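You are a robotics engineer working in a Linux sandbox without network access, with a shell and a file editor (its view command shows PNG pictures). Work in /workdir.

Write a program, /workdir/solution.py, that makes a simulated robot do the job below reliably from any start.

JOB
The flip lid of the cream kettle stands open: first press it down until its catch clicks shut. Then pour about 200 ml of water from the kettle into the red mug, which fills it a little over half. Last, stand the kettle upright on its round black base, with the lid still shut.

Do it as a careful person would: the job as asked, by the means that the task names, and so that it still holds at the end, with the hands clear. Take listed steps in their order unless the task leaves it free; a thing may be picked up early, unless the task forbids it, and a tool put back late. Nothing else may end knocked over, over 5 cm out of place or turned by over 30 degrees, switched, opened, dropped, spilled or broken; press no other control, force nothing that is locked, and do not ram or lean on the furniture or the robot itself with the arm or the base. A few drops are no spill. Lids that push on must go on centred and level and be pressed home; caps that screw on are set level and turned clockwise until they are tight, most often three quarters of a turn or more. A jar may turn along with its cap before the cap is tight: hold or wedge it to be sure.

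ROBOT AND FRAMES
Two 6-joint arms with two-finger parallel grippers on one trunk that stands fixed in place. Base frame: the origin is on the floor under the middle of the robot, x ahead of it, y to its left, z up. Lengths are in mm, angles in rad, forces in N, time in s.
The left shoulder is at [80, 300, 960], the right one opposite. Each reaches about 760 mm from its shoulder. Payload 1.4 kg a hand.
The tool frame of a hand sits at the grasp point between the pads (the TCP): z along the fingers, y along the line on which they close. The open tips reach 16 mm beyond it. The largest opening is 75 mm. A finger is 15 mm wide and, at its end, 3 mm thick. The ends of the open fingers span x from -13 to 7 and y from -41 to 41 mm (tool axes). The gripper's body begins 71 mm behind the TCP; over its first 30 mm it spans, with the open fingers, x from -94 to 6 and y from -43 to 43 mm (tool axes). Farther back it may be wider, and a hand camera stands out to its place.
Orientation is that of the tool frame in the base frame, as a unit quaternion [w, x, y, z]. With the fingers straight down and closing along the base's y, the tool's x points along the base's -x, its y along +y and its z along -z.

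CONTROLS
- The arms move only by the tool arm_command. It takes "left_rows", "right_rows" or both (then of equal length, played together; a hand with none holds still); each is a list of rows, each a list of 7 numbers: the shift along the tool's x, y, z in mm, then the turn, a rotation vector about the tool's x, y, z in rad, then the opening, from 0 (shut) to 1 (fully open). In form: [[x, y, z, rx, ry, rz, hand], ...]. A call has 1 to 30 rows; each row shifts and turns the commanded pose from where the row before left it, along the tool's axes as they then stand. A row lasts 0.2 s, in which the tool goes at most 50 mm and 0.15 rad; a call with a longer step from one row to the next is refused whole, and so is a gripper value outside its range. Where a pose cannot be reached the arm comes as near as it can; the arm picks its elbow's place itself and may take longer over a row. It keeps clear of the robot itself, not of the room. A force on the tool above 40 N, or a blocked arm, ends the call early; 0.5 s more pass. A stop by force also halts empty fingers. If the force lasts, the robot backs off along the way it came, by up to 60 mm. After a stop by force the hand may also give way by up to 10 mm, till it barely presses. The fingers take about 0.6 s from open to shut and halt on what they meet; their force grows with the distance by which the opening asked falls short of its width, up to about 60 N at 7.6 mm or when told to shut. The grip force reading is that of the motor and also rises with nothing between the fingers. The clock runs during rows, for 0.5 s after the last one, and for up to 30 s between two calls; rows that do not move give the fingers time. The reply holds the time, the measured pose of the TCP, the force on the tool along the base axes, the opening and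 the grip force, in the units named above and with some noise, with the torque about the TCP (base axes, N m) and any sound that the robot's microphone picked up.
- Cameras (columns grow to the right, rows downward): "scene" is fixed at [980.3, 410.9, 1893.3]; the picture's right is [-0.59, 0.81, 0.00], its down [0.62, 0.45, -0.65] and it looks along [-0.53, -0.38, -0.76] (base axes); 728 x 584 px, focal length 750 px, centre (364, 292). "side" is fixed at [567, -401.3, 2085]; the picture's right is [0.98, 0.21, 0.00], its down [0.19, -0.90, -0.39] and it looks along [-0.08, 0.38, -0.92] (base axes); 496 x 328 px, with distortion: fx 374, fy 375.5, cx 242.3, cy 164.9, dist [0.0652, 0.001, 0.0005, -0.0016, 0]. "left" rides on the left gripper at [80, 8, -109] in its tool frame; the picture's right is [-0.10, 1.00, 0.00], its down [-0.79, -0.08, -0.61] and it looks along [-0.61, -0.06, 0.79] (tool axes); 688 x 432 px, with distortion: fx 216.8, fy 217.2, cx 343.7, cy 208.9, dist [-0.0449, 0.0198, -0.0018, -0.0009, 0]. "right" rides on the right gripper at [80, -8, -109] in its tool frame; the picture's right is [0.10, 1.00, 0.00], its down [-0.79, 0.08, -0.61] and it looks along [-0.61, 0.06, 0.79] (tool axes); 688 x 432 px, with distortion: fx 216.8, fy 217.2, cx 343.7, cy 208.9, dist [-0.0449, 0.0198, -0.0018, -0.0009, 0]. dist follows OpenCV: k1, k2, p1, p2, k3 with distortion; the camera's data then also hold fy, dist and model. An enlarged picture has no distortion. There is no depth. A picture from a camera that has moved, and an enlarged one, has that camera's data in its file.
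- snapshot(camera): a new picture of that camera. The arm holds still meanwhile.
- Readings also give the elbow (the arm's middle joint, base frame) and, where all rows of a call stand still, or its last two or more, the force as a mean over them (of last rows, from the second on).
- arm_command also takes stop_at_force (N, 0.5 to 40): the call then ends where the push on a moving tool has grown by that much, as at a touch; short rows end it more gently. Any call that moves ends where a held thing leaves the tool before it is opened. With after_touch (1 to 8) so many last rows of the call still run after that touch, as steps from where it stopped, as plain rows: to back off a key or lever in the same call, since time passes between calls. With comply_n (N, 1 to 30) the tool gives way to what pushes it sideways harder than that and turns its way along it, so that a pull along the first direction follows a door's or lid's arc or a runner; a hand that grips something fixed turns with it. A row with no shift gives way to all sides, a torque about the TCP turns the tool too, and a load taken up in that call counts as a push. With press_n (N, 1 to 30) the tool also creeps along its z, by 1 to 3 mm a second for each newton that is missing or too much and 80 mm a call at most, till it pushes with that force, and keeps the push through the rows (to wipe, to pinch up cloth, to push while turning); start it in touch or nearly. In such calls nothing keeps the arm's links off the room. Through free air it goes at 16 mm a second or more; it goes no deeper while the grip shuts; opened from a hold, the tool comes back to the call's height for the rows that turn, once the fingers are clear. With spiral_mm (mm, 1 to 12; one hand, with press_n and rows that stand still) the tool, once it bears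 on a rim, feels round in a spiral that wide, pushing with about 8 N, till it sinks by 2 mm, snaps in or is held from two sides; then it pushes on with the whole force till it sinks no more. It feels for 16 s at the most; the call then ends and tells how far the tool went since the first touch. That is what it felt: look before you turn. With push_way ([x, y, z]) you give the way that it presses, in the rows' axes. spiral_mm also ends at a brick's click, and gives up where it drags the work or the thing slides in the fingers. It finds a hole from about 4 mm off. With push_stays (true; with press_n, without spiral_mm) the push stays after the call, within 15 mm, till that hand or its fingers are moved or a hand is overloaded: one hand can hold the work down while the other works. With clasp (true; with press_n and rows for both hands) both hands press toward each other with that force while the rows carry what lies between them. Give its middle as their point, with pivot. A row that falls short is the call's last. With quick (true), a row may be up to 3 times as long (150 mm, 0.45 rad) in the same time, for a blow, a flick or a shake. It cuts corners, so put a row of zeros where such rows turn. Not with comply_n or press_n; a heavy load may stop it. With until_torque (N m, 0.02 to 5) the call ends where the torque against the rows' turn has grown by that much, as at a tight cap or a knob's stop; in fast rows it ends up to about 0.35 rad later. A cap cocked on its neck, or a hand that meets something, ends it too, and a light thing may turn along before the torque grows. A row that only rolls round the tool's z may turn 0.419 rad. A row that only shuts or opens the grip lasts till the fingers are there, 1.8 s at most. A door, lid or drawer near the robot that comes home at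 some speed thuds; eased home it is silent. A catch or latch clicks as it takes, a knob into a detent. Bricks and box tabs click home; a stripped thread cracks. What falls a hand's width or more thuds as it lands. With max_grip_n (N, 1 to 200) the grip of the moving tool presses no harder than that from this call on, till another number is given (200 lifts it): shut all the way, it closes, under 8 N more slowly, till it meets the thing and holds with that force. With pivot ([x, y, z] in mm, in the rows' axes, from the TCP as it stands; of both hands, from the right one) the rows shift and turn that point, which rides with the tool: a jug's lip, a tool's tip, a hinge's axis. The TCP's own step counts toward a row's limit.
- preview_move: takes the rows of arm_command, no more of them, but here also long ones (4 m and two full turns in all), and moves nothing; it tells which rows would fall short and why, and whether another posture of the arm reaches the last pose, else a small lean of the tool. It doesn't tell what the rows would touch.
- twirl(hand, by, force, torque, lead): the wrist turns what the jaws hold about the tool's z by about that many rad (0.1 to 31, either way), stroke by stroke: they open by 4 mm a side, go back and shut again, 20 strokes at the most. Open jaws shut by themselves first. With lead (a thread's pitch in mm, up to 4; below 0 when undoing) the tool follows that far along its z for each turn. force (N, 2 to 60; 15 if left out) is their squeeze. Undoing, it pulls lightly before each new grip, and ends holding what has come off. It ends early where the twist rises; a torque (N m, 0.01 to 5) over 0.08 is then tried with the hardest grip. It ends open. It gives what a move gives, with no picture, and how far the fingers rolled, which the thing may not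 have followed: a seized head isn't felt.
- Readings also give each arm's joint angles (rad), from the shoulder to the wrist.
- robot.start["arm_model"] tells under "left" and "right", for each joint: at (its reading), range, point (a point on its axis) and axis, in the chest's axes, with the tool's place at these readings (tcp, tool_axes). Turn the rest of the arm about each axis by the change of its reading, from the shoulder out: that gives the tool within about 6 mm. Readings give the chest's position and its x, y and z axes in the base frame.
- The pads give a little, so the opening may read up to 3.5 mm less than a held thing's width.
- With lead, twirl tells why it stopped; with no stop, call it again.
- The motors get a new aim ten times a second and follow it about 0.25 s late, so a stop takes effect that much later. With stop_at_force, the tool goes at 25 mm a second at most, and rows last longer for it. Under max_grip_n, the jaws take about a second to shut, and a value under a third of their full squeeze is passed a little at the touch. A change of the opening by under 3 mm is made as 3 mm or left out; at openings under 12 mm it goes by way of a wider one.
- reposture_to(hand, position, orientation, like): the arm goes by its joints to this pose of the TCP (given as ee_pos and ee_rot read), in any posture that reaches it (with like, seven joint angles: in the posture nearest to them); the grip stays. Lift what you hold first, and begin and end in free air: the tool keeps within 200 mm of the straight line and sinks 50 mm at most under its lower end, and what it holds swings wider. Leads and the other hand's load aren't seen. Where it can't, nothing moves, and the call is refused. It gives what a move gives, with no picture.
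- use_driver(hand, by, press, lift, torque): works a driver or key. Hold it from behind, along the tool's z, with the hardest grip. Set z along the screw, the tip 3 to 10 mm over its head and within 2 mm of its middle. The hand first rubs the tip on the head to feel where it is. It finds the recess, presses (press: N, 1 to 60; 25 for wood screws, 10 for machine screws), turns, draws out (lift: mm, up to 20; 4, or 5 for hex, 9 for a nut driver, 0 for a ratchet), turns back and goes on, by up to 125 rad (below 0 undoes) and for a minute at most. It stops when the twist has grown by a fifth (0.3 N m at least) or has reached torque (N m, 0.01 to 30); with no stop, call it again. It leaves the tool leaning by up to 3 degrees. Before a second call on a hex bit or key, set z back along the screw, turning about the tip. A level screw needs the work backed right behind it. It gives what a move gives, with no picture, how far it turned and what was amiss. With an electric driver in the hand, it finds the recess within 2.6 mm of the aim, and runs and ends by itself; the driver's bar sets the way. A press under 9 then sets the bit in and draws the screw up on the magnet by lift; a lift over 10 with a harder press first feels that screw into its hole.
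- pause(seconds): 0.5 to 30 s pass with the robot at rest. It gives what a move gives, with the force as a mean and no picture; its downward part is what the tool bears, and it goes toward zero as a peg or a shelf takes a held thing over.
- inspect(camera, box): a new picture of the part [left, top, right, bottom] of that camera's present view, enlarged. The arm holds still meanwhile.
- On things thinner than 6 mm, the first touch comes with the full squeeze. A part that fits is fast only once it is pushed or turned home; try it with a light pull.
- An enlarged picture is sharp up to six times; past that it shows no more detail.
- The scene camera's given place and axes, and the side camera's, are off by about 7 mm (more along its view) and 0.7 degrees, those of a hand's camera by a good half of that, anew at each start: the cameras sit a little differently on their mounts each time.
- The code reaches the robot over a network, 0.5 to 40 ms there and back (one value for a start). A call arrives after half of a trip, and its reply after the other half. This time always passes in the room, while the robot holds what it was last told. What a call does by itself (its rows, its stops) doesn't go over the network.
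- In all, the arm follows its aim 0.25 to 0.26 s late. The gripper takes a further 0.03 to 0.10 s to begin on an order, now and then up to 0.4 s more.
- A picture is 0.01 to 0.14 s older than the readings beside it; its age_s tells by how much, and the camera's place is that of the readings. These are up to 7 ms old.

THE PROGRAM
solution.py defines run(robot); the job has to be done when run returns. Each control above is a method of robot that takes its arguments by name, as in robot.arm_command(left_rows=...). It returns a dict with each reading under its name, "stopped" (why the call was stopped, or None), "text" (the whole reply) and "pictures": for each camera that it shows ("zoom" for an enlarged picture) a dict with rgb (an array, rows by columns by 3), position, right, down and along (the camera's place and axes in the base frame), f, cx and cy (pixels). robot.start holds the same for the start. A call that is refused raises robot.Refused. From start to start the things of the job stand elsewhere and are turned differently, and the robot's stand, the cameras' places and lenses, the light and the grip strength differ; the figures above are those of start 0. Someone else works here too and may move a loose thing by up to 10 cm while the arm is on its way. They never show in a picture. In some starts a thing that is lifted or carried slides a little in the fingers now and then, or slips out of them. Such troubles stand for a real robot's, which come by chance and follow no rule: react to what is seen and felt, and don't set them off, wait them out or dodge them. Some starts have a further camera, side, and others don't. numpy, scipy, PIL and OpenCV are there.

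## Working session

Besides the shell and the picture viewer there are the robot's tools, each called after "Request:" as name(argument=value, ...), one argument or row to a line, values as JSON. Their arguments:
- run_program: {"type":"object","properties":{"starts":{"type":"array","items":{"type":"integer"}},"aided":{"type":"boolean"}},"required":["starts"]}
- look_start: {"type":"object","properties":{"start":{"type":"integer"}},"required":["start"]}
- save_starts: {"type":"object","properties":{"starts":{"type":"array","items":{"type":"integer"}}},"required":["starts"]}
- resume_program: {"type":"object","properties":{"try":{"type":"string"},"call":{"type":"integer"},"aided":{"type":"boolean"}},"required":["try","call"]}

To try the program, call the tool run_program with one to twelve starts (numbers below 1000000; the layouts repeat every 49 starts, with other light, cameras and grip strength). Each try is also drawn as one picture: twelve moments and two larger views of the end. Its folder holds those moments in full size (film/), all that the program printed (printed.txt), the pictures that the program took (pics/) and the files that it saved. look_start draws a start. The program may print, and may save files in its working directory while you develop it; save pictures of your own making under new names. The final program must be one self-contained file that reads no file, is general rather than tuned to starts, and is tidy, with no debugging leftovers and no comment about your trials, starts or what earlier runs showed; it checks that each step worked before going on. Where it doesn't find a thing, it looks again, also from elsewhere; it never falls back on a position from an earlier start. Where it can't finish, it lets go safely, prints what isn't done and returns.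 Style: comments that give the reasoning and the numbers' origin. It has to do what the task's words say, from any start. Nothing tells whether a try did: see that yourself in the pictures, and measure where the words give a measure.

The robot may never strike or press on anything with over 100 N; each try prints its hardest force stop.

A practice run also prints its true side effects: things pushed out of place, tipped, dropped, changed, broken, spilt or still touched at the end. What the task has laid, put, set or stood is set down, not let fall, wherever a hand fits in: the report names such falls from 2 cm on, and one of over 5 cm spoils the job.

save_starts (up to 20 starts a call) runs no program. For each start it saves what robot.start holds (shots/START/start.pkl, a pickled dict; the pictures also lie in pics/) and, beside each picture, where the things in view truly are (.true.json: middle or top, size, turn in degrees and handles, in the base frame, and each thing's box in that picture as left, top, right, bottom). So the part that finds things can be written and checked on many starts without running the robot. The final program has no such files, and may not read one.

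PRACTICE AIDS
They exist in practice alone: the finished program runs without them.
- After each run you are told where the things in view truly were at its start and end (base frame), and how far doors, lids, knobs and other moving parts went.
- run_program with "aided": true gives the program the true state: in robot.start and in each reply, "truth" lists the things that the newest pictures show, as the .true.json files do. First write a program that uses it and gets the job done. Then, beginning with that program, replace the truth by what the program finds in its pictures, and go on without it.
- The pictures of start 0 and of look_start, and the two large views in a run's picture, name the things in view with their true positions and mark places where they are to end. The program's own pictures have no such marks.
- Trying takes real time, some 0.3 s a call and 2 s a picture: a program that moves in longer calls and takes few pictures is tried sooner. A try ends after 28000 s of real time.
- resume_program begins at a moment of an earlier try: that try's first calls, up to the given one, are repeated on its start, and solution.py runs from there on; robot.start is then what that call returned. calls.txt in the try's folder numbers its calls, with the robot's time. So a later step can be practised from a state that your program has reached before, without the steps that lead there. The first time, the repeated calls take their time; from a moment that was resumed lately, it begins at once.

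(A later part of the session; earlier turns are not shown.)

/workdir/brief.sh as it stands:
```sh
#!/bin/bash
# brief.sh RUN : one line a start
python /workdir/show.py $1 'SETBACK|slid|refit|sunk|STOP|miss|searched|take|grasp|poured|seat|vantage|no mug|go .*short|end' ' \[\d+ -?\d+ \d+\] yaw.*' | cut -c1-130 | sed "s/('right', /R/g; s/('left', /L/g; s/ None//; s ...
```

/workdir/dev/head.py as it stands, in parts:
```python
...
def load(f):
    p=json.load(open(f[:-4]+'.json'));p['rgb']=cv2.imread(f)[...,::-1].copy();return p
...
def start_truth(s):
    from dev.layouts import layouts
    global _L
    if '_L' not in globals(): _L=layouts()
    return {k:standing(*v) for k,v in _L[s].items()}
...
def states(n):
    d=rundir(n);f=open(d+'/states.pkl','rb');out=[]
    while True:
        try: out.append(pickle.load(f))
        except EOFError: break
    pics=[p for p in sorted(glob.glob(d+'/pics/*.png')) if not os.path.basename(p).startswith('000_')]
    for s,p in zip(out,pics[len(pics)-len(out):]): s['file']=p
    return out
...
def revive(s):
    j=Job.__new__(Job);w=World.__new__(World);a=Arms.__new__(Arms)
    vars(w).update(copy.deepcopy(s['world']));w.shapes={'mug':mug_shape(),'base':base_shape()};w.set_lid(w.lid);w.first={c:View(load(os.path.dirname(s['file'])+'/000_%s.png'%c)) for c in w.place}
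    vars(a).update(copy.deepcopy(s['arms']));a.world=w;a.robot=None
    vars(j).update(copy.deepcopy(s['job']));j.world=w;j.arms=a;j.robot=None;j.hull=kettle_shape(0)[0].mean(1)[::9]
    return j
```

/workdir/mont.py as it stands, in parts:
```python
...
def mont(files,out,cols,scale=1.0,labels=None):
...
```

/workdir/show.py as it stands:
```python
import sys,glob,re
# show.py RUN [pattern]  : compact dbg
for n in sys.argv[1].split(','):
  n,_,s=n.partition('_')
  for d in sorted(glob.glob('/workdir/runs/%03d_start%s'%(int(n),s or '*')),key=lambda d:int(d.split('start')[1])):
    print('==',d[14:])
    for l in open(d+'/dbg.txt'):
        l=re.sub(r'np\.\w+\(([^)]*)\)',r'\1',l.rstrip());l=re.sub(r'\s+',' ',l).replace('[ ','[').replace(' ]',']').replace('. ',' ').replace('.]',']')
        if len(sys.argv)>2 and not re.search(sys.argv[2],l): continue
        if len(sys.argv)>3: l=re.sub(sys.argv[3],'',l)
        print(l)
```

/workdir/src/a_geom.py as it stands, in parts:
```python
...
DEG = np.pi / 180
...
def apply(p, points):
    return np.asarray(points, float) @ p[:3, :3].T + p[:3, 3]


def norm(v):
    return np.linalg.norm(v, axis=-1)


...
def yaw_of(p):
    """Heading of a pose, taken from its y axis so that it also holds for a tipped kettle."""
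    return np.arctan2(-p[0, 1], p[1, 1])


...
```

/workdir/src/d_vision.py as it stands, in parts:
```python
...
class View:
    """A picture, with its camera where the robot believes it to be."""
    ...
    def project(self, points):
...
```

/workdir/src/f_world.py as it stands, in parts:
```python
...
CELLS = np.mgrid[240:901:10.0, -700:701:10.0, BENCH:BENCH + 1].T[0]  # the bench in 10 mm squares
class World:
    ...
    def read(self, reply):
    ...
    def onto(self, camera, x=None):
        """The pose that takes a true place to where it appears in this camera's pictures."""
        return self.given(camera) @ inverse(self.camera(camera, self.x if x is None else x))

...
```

Request:
run_program(
  starts=[31,32,33,34,35,36,37,38],
)

```text
start 31: the program ran to its end; ended at 261 s after 295 calls; force stops 0; side effects: none; picture: runs/035_start31/film.png
truly, at the start (base frame, mm): kettle lid middle [442.0, -57.0, 1186.0], turned to 81.8 degrees (shut 0.0, open 82.0); kettle middle [441.0, -79.0, 1028.0], turned 88.0 degrees; mug middle [387.0, -310.0, 977.0], turned 103.0 degrees; kettle base middle [639.0, 104.0, 942.0], turned 89.0 degrees; battery pack middle [492.0, 544.0, 966.0], turned 138.0 degrees; cordless drill pack right latch middle [525.0, 521.0, 1000.0], turned to -0.0 degrees (shut 0.0, open 8.0); assembly bench third drawer middle [506.0, 150.0, 762.0], slid to 0.0 (shut 0.0, open 379.0); bench sponge middle [600.0, -500.0, 945.0]; assembly bench fourth drawer middle [506.0, -450.0, 762.0], slid to 0.0 (shut 0.0, open 379.0); cartridge fuse middle [660.0, -460.0, 941.0], turned -106.0 degrees; kettle switch middle [539.0, -59.0, 952.0], turned to 0.0 degrees (shut 0.0, open 14.0); cartridge fuse middle [660.0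, -360.0, 941.0], turned -74.0 degrees; cordless drill middle [587.0, 627.0, 968.0], turned 138.0 degrees
truly, at the end (base frame, mm): kettle lid middle [640.0, 98.0, 1145.0], turned to -0.0 degrees (shut 0.0, open 82.0); kettle middle [612.0, 97.0, 1044.0], turned -176.0 degrees; mug middle [387.0, -310.0, 977.0], turned 103.0 degrees; kettle base middle [645.0, 97.0, 941.0], turned 91.0 degrees
truly, parts that move: kettle lid turns from 0 (shut) to 82 (open) degrees: 81.8 at the start, -0 to 81.8 on the way, -0 at the end; cordless drill pack right latch turns from 0 (shut) to 8 (open) degrees: -0 at the start, -0 to -0 on the way, -0 at the end; assembly bench third drawer slides from 0 (shut) to 379 (open) mm: 0 at the start, 0 to 0 on the way, 0 at the end; assembly bench fourth drawer slides from 0 (shut) to 379 (open) mm: 0 at the start, 0 to 0 on the way, 0 at the end; kettle switch turns from 0 (shut) to 14 (open) degrees: 0 at the start, 0 to 0 on the way, 0 at the end; drilling jig clamp turns from 0 (shut) to 90 (open) degrees: -0 at the start, -0 to -0 on the way, -0 at the end; fuse tester test button slides from 0 (shut) to 5 (open) mm: -0 at the start, -0 to -0 on the way, -0 at the end; drilling jig wing screw turns from 0 (shut) to 1440 (open) degrees: 0 at the start, 0 to 0 on the way, 0 at the end
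Done: the mug holds about 203 ml.

start 32: the program ran to its end; ended at 212 s after 237 calls; force stops 0; side effects: none; picture: runs/035_start32/film.png
truly, at the start (base frame, mm): kettle lid middle [540.0, -19.0, 1186.0], turned to 81.8 degrees (shut 0.0, open 82.0); kettle middle [561.0, -15.0, 1028.0], turned -171.0 degrees; mug middle [453.0, -216.0, 977.0], turned 2.0 degrees; kettle base middle [546.0, 244.0, 941.0], turned 5.0 degrees; kettle switch middle [521.0, 76.0, 952.0], turned to 0.0 degrees (shut 0.0, open 14.0); assembly bench third drawer middle [556.0, 250.0, 762.0], slid to 0.0 (shut 0.0, open 379.0); cordless drill pack right latch middle [575.0, 621.0, 1000.0], turned to -0.0 degrees (shut 0.0, open 8.0); battery pack middle [542.0, 644.0, 966.0], turned 138.0 degrees; bench sponge middle [650.0, -400.0, 945.0]; assembly bench fourth drawer middle [556.0, -350.0, 762.0], slid to 0.0 (shut 0.0, open 379.0)
truly, at the end (base frame, mm): kettle lid middle [548.0, 241.0, 1145.0], turned to -0.0 degrees (shut 0.0, open 82.0); kettle middle [562.0, 217.0, 1044.0], turned -59.0 degrees; mug middle [453.0, -216.0, 977.0], turned 2.0 degrees; kettle base middle [546.0, 244.0, 941.0], turned 5.0 degrees; kettle switch middle [491.0, 147.0, 968.0], turned to 0.0 degrees (shut 0.0, open 14.0)
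truly, parts that move: kettle lid turns from 0 (shut) to 82 (open) degrees: 81.8 at the start, -0 to 81.8 on the way, -0 at the end; kettle switch turns from 0 (shut) to 14 (open) degrees: 0 at the start, 0 to 0 on the way, 0 at the end; assembly bench third drawer slides from 0 (shut) to 379 (open) mm: 0 at the start, 0 to 0 on the way, 0 at the end; cordless drill pack right latch turns from 0 (shut) to 8 (open) degrees: -0 at the start, -0 to -0 on the way, -0 at the end; assembly bench fourth drawer slides from 0 (shut) to 379 (open) mm: 0 at the start, 0 to 0 on the way, 0 at the end; drilling jig clamp turns from 0 (shut) to 90 (open) degrees: -0 at the start, -0 to -0 on the way, -0 at the end; drilling jig wing screw turns from 0 (shut) to 1440 (open) degrees: 0 at the start, 0 to 0 on the way, 0 at the end; fuse tester test button slides from 0 (shut) to 5 (open) mm: -0 at the start, -0 to -0 on the way, -0 at the end
Done: the mug holds about 199 ml.

start 33: the program ran to its end; ended at 150 s after 192 calls; force stops 0; side effects: none; picture: runs/035_start33/film.png
truly, at the start (base frame, mm): kettle lid middle [558.0, -83.0, 1186.0], turned to 81.8 degrees (shut 0.0, open 82.0); kettle middle [559.0, -61.0, 1028.0], turned -93.0 degrees; mug middle [472.0, -257.0, 977.0], turned 45.0 degrees; kettle base middle [512.0, 200.0, 941.0], turned 45.0 degrees; assembly bench third drawer middle [556.0, 200.0, 762.0], slid to 0.0 (shut 0.0, open 379.0); battery pack middle [542.0, 594.0, 966.0], turned 138.0 degrees; cordless drill pack right latch middle [575.0, 571.0, 1000.0], turned to -0.0 degrees (shut 0.0, open 8.0); kettle switch middle [461.0, -80.0, 952.0], turned to 0.0 degrees (shut 0.0, open 14.0); bench sponge middle [650.0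, -450.0, 945.0]; assembly bench fourth drawer middle [556.0, -400.0, 762.0], slid to 0.0 (shut 0.0, open 379.0)
truly, at the end (base frame, mm): kettle lid middle [514.0, 201.0, 1145.0], turned to -0.0 degrees (shut 0.0, open 82.0); kettle middle [528.0, 176.0, 1044.0], turned -59.0 degrees; mug middle [472.0, -257.0, 977.0], turned 45.0 degrees; kettle base middle [512.0, 200.0, 941.0], turned 45.0 degrees; kettle switch middle [457.0, 106.0, 968.0], turned to 0.0 degrees (shut 0.0, open 14.0)
truly, parts that move: kettle lid turns from 0 (shut) to 82 (open) degrees: 81.8 at the start, -0 to 81.8 on the way, -0 at the end; assembly bench third drawer slides from 0 (shut) to 379 (open) mm: 0 at the start, 0 to 0 on the way, 0 at the end; cordless drill pack right latch turns from 0 (shut) to 8 (open) degrees: -0 at the start, -0 to -0 on the way, -0 at the end; kettle switch turns from 0 (shut) to 14 (open) degrees: 0 at the start, 0 to 0 on the way, 0 at the end; assembly bench fourth drawer slides from 0 (shut) to 379 (open) mm: 0 at the start, 0 to 0 on the way, 0 at the end; drilling jig clamp turns from 0 (shut) to 90 (open) degrees: -0 at the start, -0 to -0 on the way, -0 at the end; fuse tester test button slides from 0 (shut) to 5 (open) mm: -0 at the start, -0 to -0 on the way, -0 at the end; drilling jig wing screw turns from 0 (shut) to 1440 (open) degrees: 0 at the start, 0 to 0 on the way, 0 at the end
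Done: the mug holds about 202 ml.

start 34: the program ran to its end; ended at 216 s after 267 calls; force stops 0; side effects: none; picture: runs/035_start34/film.png
truly, at the start (base frame, mm): kettle lid middle [580.0, 16.0, 1186.0], turned to 81.8 degrees (shut 0.0, open 82.0); kettle middle [582.0, 38.0, 1028.0], turned -96.0 degrees; mug middle [538.0, -232.0, 977.0], turned -162.0 degrees; kettle base middle [545.0, 323.0, 941.0], turned 3.0 degrees; kettle switch middle [483.0, 24.0, 952.0], turned to 0.0 degrees (shut 0.0, open 14.0); assembly bench third drawer middle [556.0, 300.0, 762.0], slid to 0.0 (shut 0.0, open 379.0); bench sponge middle [650.0, -350.0, 945.0]
truly, at the end (base frame, mm): kettle lid middle [551.0, 320.0, 1145.0], turned to -0.0 degrees (shut 0.0, open 82.0); kettle middle [570.0, 299.0, 1044.0], turned -46.0 degrees; mug middle [538.0, -232.0, 977.0], turned -162.0 degrees; kettle base middle [545.0, 323.0, 941.0], turned 3.0 degrees; kettle switch middle [518.0, 215.0, 968.0], turned to 0.0 degrees (shut 0.0, open 14.0)
truly, parts that move: kettle lid turns from 0 (shut) to 82 (open) degrees: 81.8 at the start, -0 to 81.8 on the way, -0 at the end; kettle switch turns from 0 (shut) to 14 (open) degrees: 0 at the start, 0 to 0 on the way, 0 at the end; assembly bench third drawer slides from 0 (shut) to 379 (open) mm: 0 at the start, 0 to 0 on the way, 0 at the end; drilling jig clamp turns from 0 (shut) to 90 (open) degrees: -0 at the start, -0 to -0 on the way, -0 at the end; assembly bench fourth drawer slides from 0 (shut) to 379 (open) mm: 0 at the start, 0 to 0 on the way, 0 at the end; fuse tester test button slides from 0 (shut) to 5 (open) mm: -0 at the start, -0 to -0 on the way, -0 at the end; drilling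 jig wing screw turns from 0 (shut) to 1440 (open) degrees: 0 at the start, 0 to 0 on the way, 0 at the end; flange jig left bolt turns from 0 (shut) to 720 (open) degrees: 0 at the start, 0 to 0 on the way, 0 at the end
Done: the mug holds about 200 ml.

start 35: the program ran to its end; ended at 155 s after 181 calls; force stops 0; side effects: none; picture: runs/035_start35/film.png
truly, at the start (base frame, mm): kettle lid middle [535.0, -48.0, 1186.0], turned to 81.8 degrees (shut 0.0, open 82.0); kettle middle [536.0, -26.0, 1028.0], turned -95.0 degrees; mug middle [415.0, -244.0, 977.0], turned 157.0 degrees; kettle base middle [512.0, 244.0, 941.0], turned -109.0 degrees; assembly bench third drawer middle [506.0, 250.0, 762.0], slid to 0.0 (shut 0.0, open 379.0); bench sponge middle [600.0, -400.0, 945.0]; kettle switch middle [438.0, -41.0, 952.0], turned to 0.0 degrees (shut 0.0, open 14.0); cordless drill pack right latch middle [525.0, 621.0, 1000.0], turned to -0.0 degrees (shut 0.0, open 8.0); assembly bench fourth drawer middle [506.0, -350.0, 762.0], slid to 0.0 (shut 0.0, open 379.0); battery pack middle [492.0, 644.0, 966.0], turned 138.0 degrees; cartridge fuse middle [660.0, -360.0, 941.0], turned -106.0 degrees; link wire middle [649.0, -594.0, 933.0], turned 2.0 degrees
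truly, at the end (base frame, mm): kettle lid middle [510.0, 244.0, 1145.0], turned to -0.0 degrees (shut 0.0, open 82.0); kettle middle [515.0, 216.0, 1044.0], turned -78.0 degrees; mug middle [415.0, -244.0, 977.0], turned 157.0 degrees; kettle base middle [512.0, 244.0, 941.0], turned -109.0 degrees; kettle switch middle [425.0, 173.0, 968.0], turned to 0.0 degrees (shut 0.0, open 14.0)
truly, parts that move: kettle lid turns from 0 (shut) to 82 (open) degrees: 81.8 at the start, -0 to 81.8 on the way, -0 at the end; assembly bench third drawer slides from 0 (shut) to 379 (open) mm: 0 at the start, 0 to 0 on the way, 0 at the end; kettle switch turns from 0 (shut) to 14 (open) degrees: 0 at the start, 0 to 0 on the way, 0 at the end; cordless drill pack right latch turns from 0 (shut) to 8 (open) degrees: -0 at the start, -0 to -0 on the way, -0 at the end; assembly bench fourth drawer slides from 0 (shut) to 379 (open) mm: 0 at the start, 0 to 0 on the way, 0 at the end; drilling jig clamp turns from 0 (shut) to 90 (open) degrees: -0 at the start, -0 to -0 on the way, -0 at the end; fuse tester test button slides from 0 (shut) to 5 (open) mm: -0 at the start, -0 to -0 on the way, -0 at the end; drilling jig wing screw turns from 0 (shut) to 1440 (open) degrees: 0 at the start, 0 to 0 on the way, 0 at the end
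Done: the mug holds about 194 ml.

start 36: the program ran to its end; ended at 389 s after 426 calls; force stops 0; side effects: none; picture: runs/035_start36/film.png
truly, at the start (base frame, mm): kettle lid middle [545.0, -43.0, 1186.0], turned to 81.8 degrees (shut 0.0, open 82.0); kettle middle [567.0, -44.0, 1028.0], turned 177.0 degrees; mug middle [455.0, -223.0, 977.0], turned -39.0 degrees; kettle base middle [559.0, 200.0, 941.0], turned 1.0 degrees; brass nipple middle [550.0, 378.0, 758.0], turned -90.0 degrees; brass elbow middle [563.0, 308.0, 746.0], turned -90.0 degrees; assembly bench fourth drawer middle [606.0, -350.0, 762.0], slid to 0.0 (shut 0.0, open 379.0); assembly bench third drawer middle [606.0, 250.0, 762.0], slid to 0.0 (shut 0.0, open 379.0); kettle switch middle [548.0, 54.0, 952.0], turned to 0.0 degrees (shut 0.0, open 14.0); combination spanner middle [680.0, -284.0, 732.0], turned 0.0 degrees; combination spanner middle [680.0, -346.0, 732.0], turned 0.0 degrees; bench sponge middle [700.0, -400.0, 945.0]; combination spanner middle [680.0, -222.0, 732.0], turned 0.0 degrees; combination spanner middle [680.0, -408.0, 732.0], turned 0.0 degrees; combination spanner middle [680.0, -470.0, 732.0], turned 0.0 degrees
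truly, at the end (base frame, mm): kettle lid middle [563.0, 202.0, 1145.0], turned to -0.0 degrees (shut 0.0, open 82.0); kettle middle [578.0, 225.0, 1044.0], turned 59.0 degrees; mug middle [463.0, -218.0, 977.0], turned -34.0 degrees; kettle base middle [559.0, 200.0, 941.0], turned 1.0 degrees
truly, parts that move: kettle lid turns from 0 (shut) to 82 (open) degrees: 81.8 at the start, -0 to 81.8 on the way, -0 at the end; assembly bench fourth drawer slides from 0 (shut) to 379 (open) mm: 0 at the start, 0 to 0 on the way, 0 at the end; assembly bench third drawer slides from 0 (shut) to 379 (open) mm: 0 at the start, 0 to 0 on the way, 0 at the end; kettle switch turns from 0 (shut) to 14 (open) degrees: 0 at the start, 0 to 0 on the way, 0 at the end; fuse tester test button slides from 0 (shut) to 5 (open) mm: -0 at the start, -0 to -0 on the way, -0 at the end; drilling jig wing screw turns from 0 (shut) to 1440 (open) degrees: 0 at the start, 0 to 0 on the way, 0 at the end; drilling jig clamp turns from 0 (shut) to 90 (open) degrees: -0 at the start, -0 to -0 on the way, -0 at the end; drilling jig clamp foot slides from 0 (shut) to 5 (open) mm: 0 at the start, 0 to 0 on the way, 0 at the end
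Trouble with pouring: the kettle has slid in the fingers
Trouble with pouring: the kettle has slipped out of the fingers
Done: the mug holds about 206 ml.

start 37: the program ran to its end; ended at 239 s after 255 calls; force stops 0; side effects: none; picture: runs/035_start37/film.png
truly, at the start (base frame, mm): kettle lid middle [471.0, -26.0, 1186.0], turned to 81.8 degrees (shut 0.0, open 82.0); kettle middle [492.0, -31.0, 1028.0], turned 164.0 degrees; mug middle [518.0, -231.0, 977.0], turned 5.0 degrees; kettle base middle [513.0, 230.0, 941.0], turned 42.0 degrees; kettle switch middle [495.0, 68.0, 952.0], turned to 0.0 degrees (shut 0.0, open 14.0); assembly bench third drawer middle [506.0, 250.0, 762.0], slid to 0.0 (shut 0.0, open 379.0); bench sponge middle [600.0, -400.0, 945.0]; cordless drill pack right latch middle [525.0, 621.0, 1000.0], turned to -0.0 degrees (shut 0.0, open 8.0); battery pack middle [492.0, 644.0, 966.0], turned 138.0 degrees; assembly bench fourth drawer middle [506.0, -350.0, 762.0], slid to 0.0 (shut 0.0, open 379.0); cartridge fuse middle [660.0, -360.0, 941.0], turned -106.0 degrees
truly, at the end (base frame, mm): kettle lid middle [530.0, -42.0, 1129.0], turned to -0.0 degrees (shut 0.0, open 82.0); kettle middle [512.0, -63.0, 1028.0], turned -130.0 degrees; mug middle [518.0, -231.0, 977.0], turned 5.0 degrees; kettle base middle [513.0, 230.0, 941.0], turned 42.0 degrees
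truly, parts that move: kettle lid turns from 0 (shut) to 82 (open) degrees: 81.8 at the start, -0 to 81.8 on the way, -0 at the end; kettle switch turns from 0 (shut) to 14 (open) degrees: 0 at the start, 0 to 0 on the way, 0 at the end; assembly bench third drawer slides from 0 (shut) to 379 (open) mm: 0 at the start, 0 to 0 on the way, 0 at the end; cordless drill pack right latch turns from 0 (shut) to 8 (open) degrees: -0 at the start, -0 to -0 on the way, -0 at the end; assembly bench fourth drawer slides from 0 (shut) to 379 (open) mm: 0 at the start, 0 to 0 on the way, 0 at the end; drilling jig clamp turns from 0 (shut) to 90 (open) degrees: -0 at the start, -0 to -0 on the way, -0 at the end; drilling jig wing screw turns from 0 (shut) to 1440 (open) degrees: 0 at the start, 0 to 0 on the way, 0 at the end; fuse tester test button slides from 0 (shut) to 5 (open) mm: -0 at the start, -0 to -0 on the way, -0 at the end
Trouble with pouring: can't get hold of the kettle's handle
Trouble with pouring: can't get hold of the kettle's handle
Trouble with pouring: can't get hold of the kettle's handle
Trouble with pouring: can't get hold of the kettle's handle
Trouble with pouring: can't get hold of the kettle's handle
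Trouble with pouring: can't get hold of the kettle's handle
Trouble with pouring: can't get hold of the kettle's handle
Trouble with pouring: can't get hold of the kettle's handle
Not done: pouring, standing the kettle on its base, the last check

start 38: the program ran to its end; ended at 177 s after 202 calls; force stops 0; side effects: none; picture: runs/035_start38/film.png
truly, at the start (base frame, mm): kettle lid middle [462.0, -126.0, 1186.0], turned to 81.8 degrees (shut 0.0, open 82.0); kettle middle [478.0, -110.0, 1028.0], turned -137.0 degrees; mug middle [523.0, -433.0, 977.0], turned -171.0 degrees; kettle base middle [475.0, 159.0, 941.0], turned 160.0 degrees; battery pack middle [542.0, 544.0, 966.0], turned 138.0 degrees; cordless drill pack right latch middle [575.0, 521.0, 1000.0], turned to -0.0 degrees (shut 0.0, open 8.0); kettle switch middle [395.0, -56.0, 952.0], turned to 0.0 degrees (shut 0.0, open 14.0); assembly bench third drawer middle [556.0, 150.0, 762.0], slid to 0.0 (shut 0.0, open 379.0); assembly bench fourth drawer middle [556.0, -450.0, 762.0], slid to 0.0 (shut 0.0, open 379.0); bench sponge middle [650.0, -500.0, 945.0]
truly, at the end (base frame, mm): kettle lid middle [475.0, 156.0, 1145.0], turned to -0.0 degrees (shut 0.0, open 82.0); kettle middle [493.0, 135.0, 1044.0], turned -49.0 degrees; mug middle [523.0, -433.0, 977.0], turned -171.0 degrees; kettle base middle [475.0, 159.0, 941.0], turned 160.0 degrees; kettle switch middle [436.0, 53.0, 968.0], turned to 0.0 degrees (shut 0.0, open 14.0)
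truly, parts that move: kettle lid turns from 0 (shut) to 82 (open) degrees: 81.8 at the start, -0 to 81.8 on the way, -0 at the end; cordless drill pack right latch turns from 0 (shut) to 8 (open) degrees: -0 at the start, -0 to -0 on the way, -0 at the end; kettle switch turns from 0 (shut) to 14 (open) degrees: 0 at the start, 0 to 0 on the way, 0 at the end; assembly bench third drawer slides from 0 (shut) to 379 (open) mm: 0 at the start, 0 to 0 on the way, 0 at the end; assembly bench fourth drawer slides from 0 (shut) to 379 (open) mm: 0 at the start, 0 to 0 on the way, 0 at the end; drilling jig clamp turns from 0 (shut) to 90 (open) degrees: -0 at the start, -0 to -0 on the way, -0 at the end; fuse tester test button slides from 0 (shut) to 5 (open) mm: -0 at the start, -0 to -0 on the way, -0 at the end; drilling jig wing screw turns from 0 (shut) to 1440 (open) degrees: 0 at the start, 0 to 0 on the way, 0 at the end
Done: the mug holds about 193 ml.
```

```bash
cd /workdir; ./brief.sh 35 | cut -c1-1800; grep -h 'seated?' runs/035_start*/dbg.txt
```

```text
== 035_start31|take R1) x L0, -100)|take R1) 0.13 L-80, -15)|take R1) 0.90|w 20.2 slid 0|poured scene 203 203|seat [418 560.5 -115.3]|take L1) 0.70|w 20.4 slid -0|seat [100.5 170.8 15.6]|miss left kettle [124 0.34 2.08]|searched left kettle True [667 82]|miss scene base [50 0.12 0.06]|refit True|seat [-14.2 6 -9.7]|seated? [-13.9 4.5 -9.5] lean 9.6 True|seat [10.3 -3 -1.2]|seated? [9.8 -2.9 -1.9] lean 0.2 True|seat [6.1 -2.7 1.8]|seated? [6.1 -3.1 1.6] lean 0.8 True|seat [1.5 -0.9 1.5]|seated? [1.7 -1.8 1.8] lean 0.7 True|end [1 -0.7 1.9]|seated? [1.3 -2 2.4] lean 0.3 False
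== 035_start32|take R1) x L-55, 60)|take R1) 0.80|w 20.4 slid -4|poured scene 199 199|seat [240 625.1 -122.6]|take L1) 1.00|w 20.2 slid -2|seat [5.7 199.6 16.1]|seat [0.1 0.1 2.4]|seated? [2.5 -0.6 3.8] lean 0.5 True|end [1.3 -0.5 3.2]|seated? [0.9 -0.5 3.1] lean 0.4 False
== 035_start33|take R1) 0.79|w 20.2 slid -3|poured scene 202 202|seat [202.8 615.9 -116.9]|seat [3 -2.6 3.5]|seated? [2.5 -1.5 2.6] lean 0.8 True|end [0.7 -4.1 2.2]|seated? [0.9 -3.7 3.8] lean 0.3 False
== 035_start34|take R1) 0.80|w 20.4 slid -4|poured scene 200 199|seat [140.7 696.4 -110.9]|take L1) 1.00|miss left kettle [206 0.29 19.46]|refit False|miss left kettle [156 0.44 2.14]|refit True|w 20.4 slid 18|miss left kettle [236 0.47 8.71]|refit True|miss scene kettle [250 0.19 3.3]|refit True|take L1) 1.00|miss left kettle [197 0.81 30.94]|refit True|w 20.4 slid 2|seat [70.2 284.6 16]|miss scene kettle [219 0.64 33.02]|seat [-4.9 11.5 12.2]|miss scene kettle [243 0.68 31.86]|seated? [-6.3 15 5.5] lean 0.3 True|seat [-2.1 0.8 2.6]|seated? [-1.4 1.9 2.5] lean 1.5 True|end [-2.7 1.3 4.5]|seated? [-5.6 -2 4.5] lean 0.6 False
== 035_start35|miss left base [69 0.43 16.16]|take R1) 0.80|w 20.3 slid -2|poured scene 194 194|seat [224.5 652.6 -115]|seat [-2.7 -8.8 0.8]|seated? [-2.3 -6.9 1.4] lean 1.2 True|seat [2.5 -3.5 2.8]|seated? [2.5 -3 2.7] lean 0.5 True|end [2.6 -4 1.9]|seated? [2.7 -3.5 2.5] lean 0.5 False
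== 035_start36|miss scene mug [100 0.57 30.61]|refit True|take R1) x R15, 50)|miss right kettle [350 0.26 30.92]|refit False|take R1) -0.03 R-15, 90)|miss right kettle [302 0.36 27.88]|refit False|take R1) 0.74|w 20.3 slid -3|miss right kettle [130 0.36 3.68]|searched right kettle True [316 -409]|slid 41|SETBACK the kettle has slid in the fingers|take R1) 0.77|w 20.3 slid -6|STOP right stopped in row 10 (right hand): the held thing left the tool; the commanded pose is the measured one stopp|SETBACK the kettle has slipped out of the fingers|miss scene kettle [370 0.18 24.75]|refit False|searched scene kettle True [564 -55]|take R1) x L-45, -30)|take R1) 0.11 L-65, -10)|take R1) 0.66|w 20.3 slid -2|poured scene 206 206|seat [227.9 577.7 -119.2]|take L1) x L-90, 100)|take L-1) 0.20|w 20.3 slid -5|seat [48.3 238.5 16.4]|miss left kettle [154 0.25 2.14]|searched left kettle True [555 197]|seat [-1 2.1 -5.3]|seated? [-0.8 1.1 -4.8] lean 3.9 True|seat [-2.6 2.4 0.3]|seated? [-2.8 2.3 -0.4] lean 0.4 True|end [-3 2.8 0.1]|seated? [-2.3 1.5 0.2] lean 0.3 False
== 035_start37|take R1) x|w 20.5 slid -4|take R1) x|w 20.5 slid -3|take R1) x|w 20.2 slid -3|take R1) x R-30, 115)|take R1) x|w 20.2 slid -0|take R1) 0.23|SETBACK can't get hold of the kettle's handle|take R1) 0.23|take R1) 0.23|take R1) 0.23|take R1) 0.23|take R1) 0.23|take R1) 0.23|take R1) 0.23|take R1) 0.23|take R1) 0.23|take R1) 0.23|SETBACK can't get hold of the kettle's handle|take R1) 0.23|take R1) 0.23|take R1) 0.23|take R1) 0.23|take R1) 0.23|take R1) 0.23|take R1) 0.23|take R1) 0.23|take R1) 0.23|take R1) 0.23|SETBACK can't get hold of the kettle's handle|take R1) 0.23|take R1) 0.23|take R1) 0.23|take R1) 0.23|take R1) 0.23|take R1) 0.23|take R1) 0.23|take R1) 0.23|take R1) 0.23|take R1) 0.23|SETBACK can't get hold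 of the kettle's handle|take R1) 0.23|take R1) 0.23|take R1) 0.23|take R1) 0.23|take R1) 0.23|take R1) 0.23|take R1) 0.23|take R1) 0.23|take R1) 0.23|take R1) 0.23|SETBACK can't get hold of the kettle's handle|take R1) 0.23|take R1) 0.23|take R1) 0.23|take R1) 0.23|take R1) 0.23|take R1) 0.23|take R1) 0.23|take R1) 0.23|take R1) 0.23|take R1) 0.23|SETBACK can't get hold of the kettle's handle|take R1) 0.23|take R1) 0.23|take R1) 0.23|take R1) 0.23|take R1) 0.23|take R1) 0.23|take R1) 0.23|take R1) 0.23|take R1) 0.23|take R1) 0.23|SETBACK can't get hold of the kettle's handle|take R1) 0.23|take R1) 0.23|take R1) 0.23|take R1) 0.23|take R1) 0.23|take R1) 0.23|take R1) 0.23|take R1) 0.23|take R1) 0.23|take R1) 0.23|SETBACK can't get hold of the kettle's handle
== 035_start38|take R1) -1.74 R-25, 100)|go right spread 0.6 short -0 [8 39]|take R1) 1.00|w 20.2 slid -2|poured scene 193 193|seat [124.5 676.1 -112]|seat [2.5 0.9 -0.2]|seated? [3.8 1.5 1.4] lean 1.0 True|end [2.3 0.1 1.9]|seated? [2.8 0.6 2.2] lean 0.3 False
264 224s seated? [-13.9   4.5  -9.5] lean 9.6 True
271 236s seated? [ 9.8 -2.9 -1.9] lean 0.2 True
277 243s seated? [ 6.1 -3.1  1.6] lean 0.8 True
283 251s seated? [ 1.7 -1.8  1.8] lean 0.7 True
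294 261s seated? [ 1.3 -2.   2.4] lean 0.3 False
225 200s seated? [ 2.5 -0.6  3.8] lean 0.5 True
236 211s seated? [ 0.9 -0.5  3.1] lean 0.4 False
180 139s seated? [ 2.5 -1.5  2.6] lean 0.8 True
191 149s seated? [ 0.9 -3.7  3.8] lean 0.3 False
249 200s seated? [-6.3 15.   5.5] lean 0.3 True
255 206s seated? [-1.4  1.9  2.5] lean 1.5 True
266 215s seated? [-5.6 -2.   4.5] lean 0.6 False
163 135s seated? [-2.3 -6.9  1.4] lean 1.2 True
169 143s seated? [ 2.5 -3.   2.7] lean 0.5 True
180 154s seated? [ 2.7 -3.5  2.5] lean 0.5 False
408 369s seated? [-0.8  1.1 -4.8] lean 3.9 True
414 378s seated? [-2.8  2.3 -0.4] lean 0.4 True
425 388s seated? [-2.3  1.5  0.2] lean 0.3 False
190 165s seated? [3.8 1.5 1.4] lean 1.0 True
201 176s seated? [2.8 0.6 2.2] lean 0.3 False
```

```bash
cd /workdir && head -30 runs/035_start37/dbg.txt | cut -c1-170
```

```text
3 16s found [526. -41. 929.] yaw 164.5 tilt -0.0 side -0.0
3 16s lid plan 44 right True [ 0.75  0.63 -0.21] [ 0.64 -0.77 -0.  ]
7 23s approach ['base', 'kettle'] [522. -42. 928.] yaw 164.6 tilt 0.1 side -0.0
10 28s heard: : click
13 32s swept click=True [522. -42. 930.] yaw 164.6 tilt -0.0 side 0.0
14 32s lid edges 29 0
16 32s take ('right', 1) now -36.16 None
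20 39s approach ['kettle'] [520. -43. 930.] yaw 165.1 tilt -0.4 side 0.0
35 48s grasp w 20.5 slid -4 [518. -43. 930.] yaw 165.1 tilt -0.2 side 0.1 grip [-1.1 -4.  -1.6  0.  -0.2 -0.1]
35 48s set down 2 24 [0.8] [-36.16]
37 56s    dq [-0.2 -0.1 -0.   1.4  0.8  1. ] model [0.  4.3 2.9 5.4 3.3 8.2] q [ 49.  37.  77.  -8. -45.  20.]
40 56s carried [522. -41. 928.] yaw 90.5 tilt -0.0 side 0.3 off [ 1.6 -1.2 -2.3 -0.   0.3  0.5] grip [-0.8 -4.1 -1.9  0.6 -0.4 -0.1]
46 62s let go [522. -41. 929.] yaw 90.7 tilt 0.0 side 0.3
47 62s take ('right', 1) now -36.16 None
51 66s approach ['kettle'] [523. -42. 929.] yaw 90.7 tilt 0.0 side 0.3
66 75s grasp w 20.5 slid -3 [523. -42. 930.] yaw 90.5 tilt -0.0 side 0.0 grip [-1.6 -4.8 -0.4  0.3 -0.5 -0.3]
66 75s set down 2 24 [0.8] [-36.16]
68 80s    dq [-0.1 -0.2 -0.1  0.5  0.5  0.3] model [0.  4.3 2.9 5.4 3.3 8.1] q [ 49.  37.  77.  -8. -46.  20.]
71 81s carried [521. -41. 928.] yaw 90.4 tilt -0.1 side 0.3 off [ 0.7 -0.9 -1.9 -0.1  0.3  0.4] grip [-1.1 -4.7  0.2  0.4 -0.6 -0.3]
77 88s let go [521. -41. 928.] yaw 90.5 tilt -0.0 side 0.3
78 88s take ('right', 1) now -36.16 None
82 91s approach ['kettle'] [521. -41. 929.] yaw 90.5 tilt 0.0 side 0.3
98 101s grasp w 20.2 slid -3 [521. -41. 930.] yaw 90.3 tilt -0.0 side 0.1 grip [-1.5 -5.3  0.3  0.2 -0.5 -0.2]
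98 101s set down 2 24 [0.8] [-36.16]
100 106s    dq [ 0.  -0.1 -0.3  0.9  0.3  0.5] model [0.  4.3 2.9 5.3 3.3 8.1] q [ 49.  37.  77.  -8. -46.  20.]
103 108s carried [520. -40. 928.] yaw 90.1 tilt -0.0 side 0.3 off [-0.5 -0.3 -1.7 -0.   0.3  0.1] grip [-1.2 -5.1  0.6  0.4 -0.6 -0.1]
109 114s let go [520. -40. 929.] yaw 90.2 tilt 0.1 side 0.3
110 114s take ('right', 1) now -36.16 ('right', -30, 115)
114 120s approach ['kettle'] [520. -41. 929.] yaw 90.3 tilt 0.1 side 0.3
121 125s pinch w 22.3 [520. -41. 929.] yaw 90.2 tilt 0.1 side 0.3
```

View /workdir/runs/035_start37/film.png

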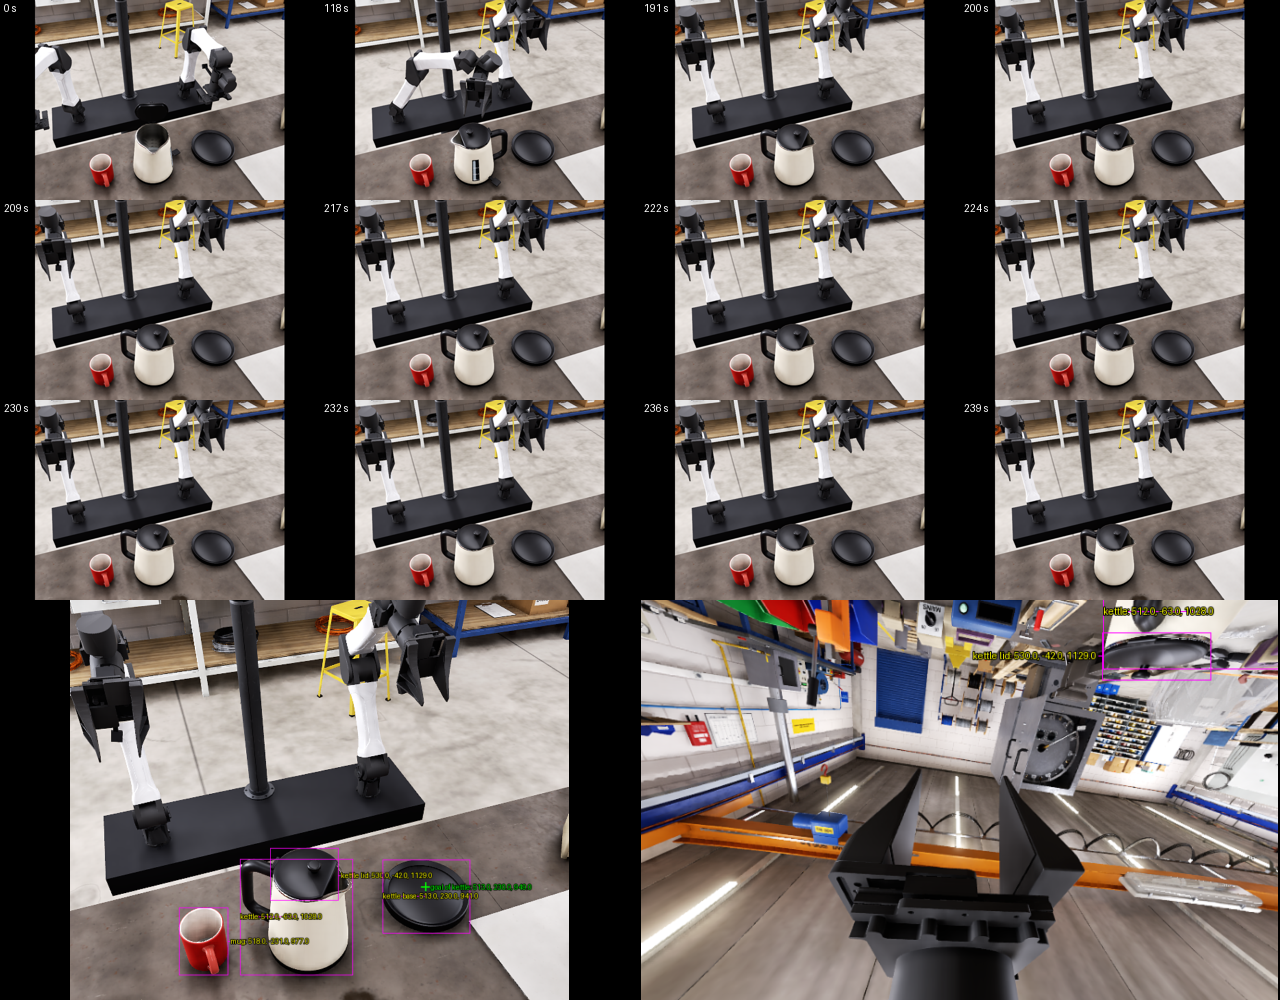

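```bash
cd /workdir && cat > t.py <<'EOF'
exec(open('dev/head.py').read())
S=states('35_37')
ims=[]
for c in (14,47,110):
    s=[s for s in S if s['calls']>=c and s['camera']=='scene'][0]
    j=revive(s);w=j.world;pic=load(s['file']);view=View(pic)
    im=pic['rgb'][...,::-1].copy()
    uv=view.project(apply(w.onto('scene'),CELLS)).reshape(-1,2)
    for u,l in zip(uv,w.litter.ravel()):
        if l!=0.5 and abs(u).max()<3000: cv2.circle(im,tuple(int(x) for x in u),1,(0,255,0) if l==0 else (0,0,255),-1)
    ims.append(im)
ims.append(cv2.resize(cv2.imread('runs/035_start37/pics/000_side.png'),None,fx=1.45,fy=1.45))
mont(ims,'v/a.png',2)
EOF
python t.py
```

```text
(no output)
```

View /workdir/v/a.png

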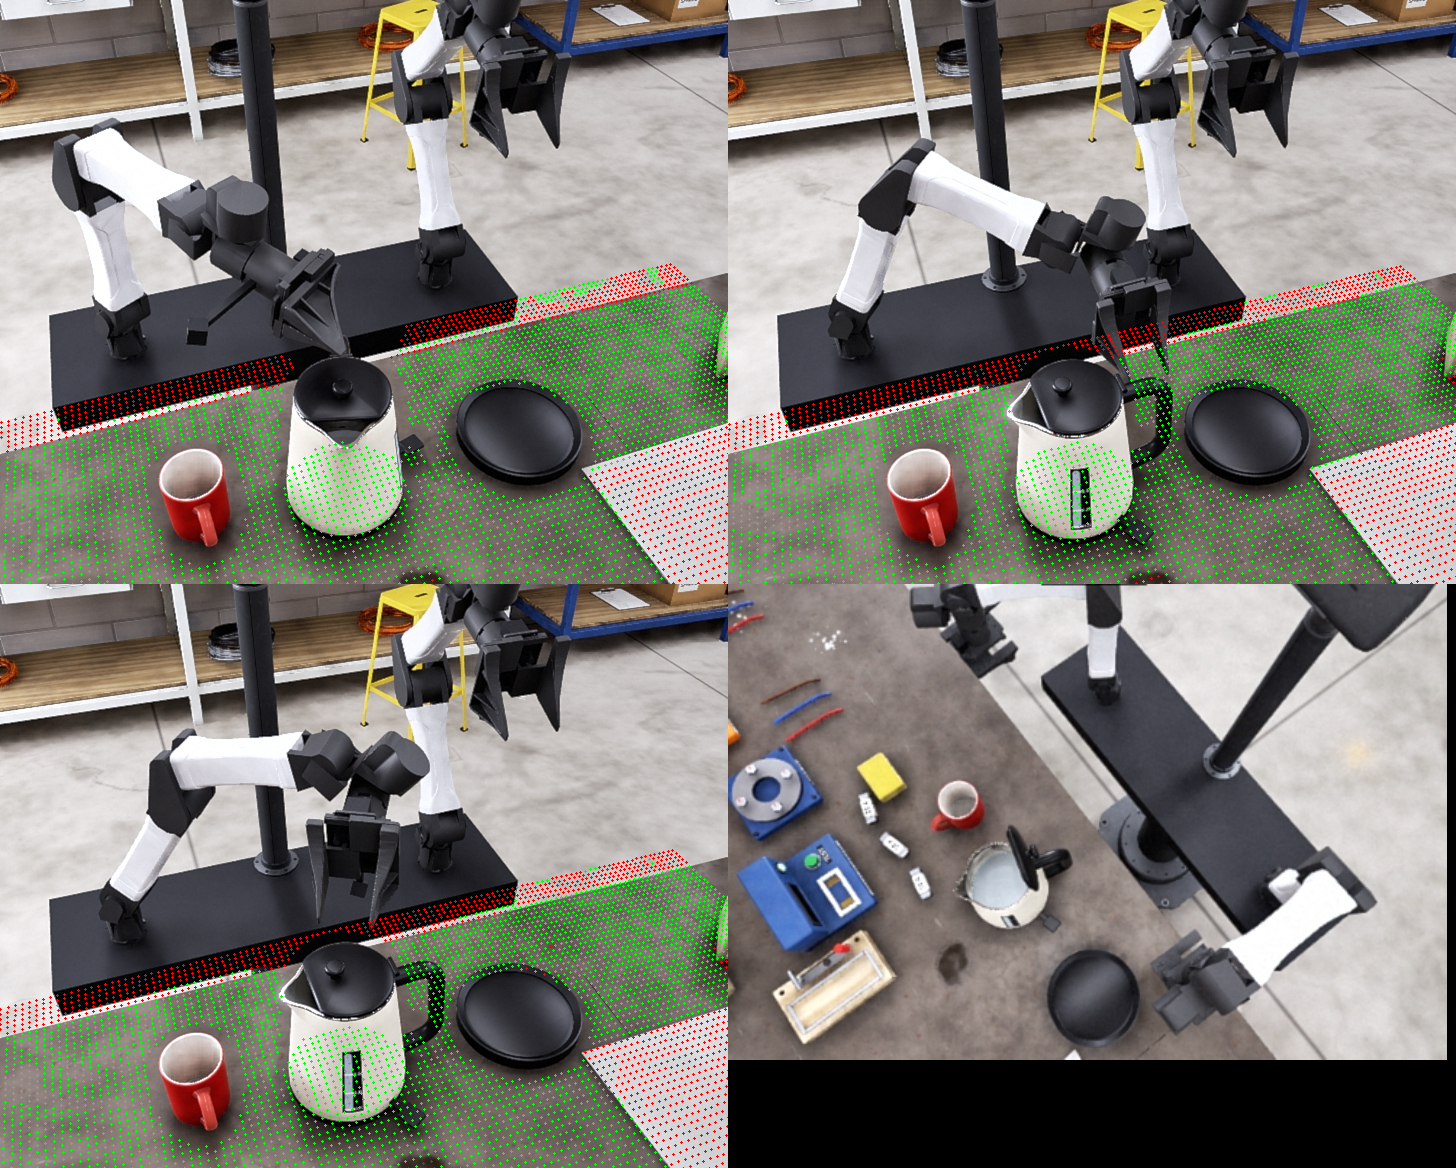

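```bash
cd /workdir && cat dev/layouts.py; python - <<'EOF'
exec(open('/workdir/dev/head.py').read())
for s in range(39):
    T=start_truth(s);k,m,b=T['kettle'],T['mug'],T['base']
    tj=json.load(open(glob.glob(f'/workdir/shots/{s}/pics/*scene.true.json')[0]))
    tj=tj if isinstance(tj,list) else tj.get('things',tj)
    d=[t for t in tj if 'sponge' in t['name']]
    print(s,'K',k[:2,3].round(),round(yaw_of(k)/DEG),'M',m[:2,3].round(),round(yaw_of(m)/DEG),'B',b[:2,3].round(),'km %.0f kb %.0f'%(norm((k-m)[:2,3]),norm((k-b)[:2,3])),d[0]['centre'][:2] if d else '')
EOF
```

```text
import json,glob,numpy as np
def layouts():
    L={}
    for s in range(39):
        th={}
        for f in sorted(glob.glob(f'/workdir/shots/{s}/pics/*.true.json')):
            for t in json.load(open(f))['things']: th.setdefault(t['name'],t)
        o={}
        for n,k,d in(('kettle','kettle',31.5),('mug','mug',19),('kettle base','base',0)):
            t=th[n];y=np.radians(t['yaw']);o[k]=(t['centre'][0]-d*np.cos(y),t['centre'][1]-d*np.sin(y),y)
        L[s]=o
    return L
0 K [627.  42.] -178 M [ 513. -267.] 15 B [539. 298.] km 330 kb 271 [650.0, -350.0]
1 K [ 557. -112.] 164 M [ 614. -317.] 138 B [549. 141.] km 213 kb 253 [650.0, -500.0]
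2 K [493. -39.] -130 M [ 476. -280.] -109 B [519. 228.] km 242 kb 268 [650.0, -450.0]
3 K [602. -64.] 5 M [ 424. -193.] -83 B [585. 187.] km 220 kb 251 [650.0, -450.0]
4 K [523.   7.] -171 M [ 567. -235.] 164 B [724. 254.] km 246 kb 318 [650.0, -350.0]
5 K [ 463. -177.] -11 M [ 512. -418.] -130 B [522. 167.] km 246 kb 349 [600.0, -500.0]
6 K [ 515. -157.] 160 M [ 541. -354.] 74 B [476. 108.] km 199 kb 268 [650.0, -500.0]
7 K [533. -69.] 169 M [ 522. -261.] 168 B [569. 153.] km 192 kb 225 [600.0, -450.0]
8 K [ 470. -108.] -1 M [ 402. -291.] 87 B [693. 108.] km 195 kb 311 [650.0, -500.0]
9 K [563. -40.] -168 M [ 538. -261.] 71 B [463. 225.] km 222 kb 284 [600.0, -450.0]
10 K [683.   7.] -92 M [ 500. -294.] -60 B [459. 179.] km 353 kb 282 [650.0, -450.0]
11 K [632.  18.] 151 M [ 596. -280.] -121 B [562. 294.] km 300 kb 285 [750.0, -350.0]
12 K [ 618. -110.] -7 M [ 583. -317.] -157 B [487. 112.] km 209 kb 258 [650.0, -500.0]
13 K [482. -53.] 111 M [ 557. -239.] -78 B [529. 272.] km 200 kb 329 [650.0, -400.0]
14 K [640.  45.] -172 M [ 552. -240.] -6 B [665. 300.] km 299 kb 256 
15 K [615.  45.] -156 M [ 594. -171.] 154 B [643. 278.] km 217 kb 235 
16 K [550. -51.] 97 M [ 409. -252.] -48 B [509. 269.] km 245 kb 323 [650.0, -400.0]
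17 K [460.  -2.] -78 M [ 539. -290.] 144 B [533. 265.] km 299 kb 277 [650.0, -350.0]
18 K [517. -66.] -177 M [ 416. -233.] -89 B [539. 217.] km 195 kb 284 [650.0, -450.0]
19 K [562. -16.] -178 M [ 438. -200.] 15 B [417. 212.] km 222 kb 270 [600.0, -400.0]
20 K [451. -22.] -88 M [ 459. -252.] -77 B [427. 256.] km 231 kb 279 [600.0, -400.0]
21 K [568. -33.] -9 M [ 459. -320.] -25 B [567. 213.] km 307 kb 246 [650.0, -450.0]
22 K [564. -36.] 177 M [ 535. -261.] -37 B [518. 192.] km 227 kb 232 [700.0, -450.0]
23 K [588. -66.] -7 M [ 555. -355.] 3 B [561. 184.] km 291 kb 252 [650.0, -450.0]
24 K [ 443. -117.] 39 M [ 520. -318.] -153 B [493. 167.] km 216 kb 288 [650.0, -450.0]
25 K [564. -12.] 67 M [ 581. -262.] -91 B [590. 297.] km 251 kb 310 
26 K [533. -86.] 174 M [ 544. -355.] -128 B [582. 169.] km 269 kb 260 [650.0, -450.0]
27 K [ 528. -107.] 8 M [ 609. -291.] 99 B [556. 198.] km 201 kb 307 [650.0, -450.0]
28 K [525. -63.] -13 M [ 623. -301.] -154 B [535. 197.] km 257 kb 260 [650.0, -450.0]
29 K [568. -27.] -92 M [ 407. -165.] -72 B [586. 215.] km 212 kb 242 [650.0, -400.0]
30 K [ 613. -121.] 13 M [ 487. -396.] 50 B [681. 106.] km 302 kb 237 [650.0, -500.0]
31 K [ 440. -110.] 88 M [ 391. -329.] 103 B [639. 104.] km 223 kb 293 [600.0, -500.0]
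32 K [592. -10.] -171 M [ 434. -217.] 2 B [546. 244.] km 260 kb 258 [650.0, -400.0]
33 K [561. -30.] -93 M [ 459. -270.] 45 B [512. 200.] km 262 kb 235 [650.0, -450.0]
34 K [585.  69.] -96 M [ 556. -226.] -162 B [545. 323.] km 297 kb 257 [650.0, -350.0]
35 K [539.   5.] -95 M [ 432. -251.] 157 B [512. 244.] km 278 kb 240 [600.0, -400.0]
36 K [598. -46.] 177 M [ 440. -211.] -39 B [559. 200.] km 229 kb 249 [700.0, -400.0]
37 K [522. -40.] 164 M [ 499. -233.] 5 B [513. 230.] km 194 kb 270 [600.0, -400.0]
38 K [501. -89.] -137 M [ 542. -430.] -171 B [475. 159.] km 344 kb 249 [650.0, -500.0]
```

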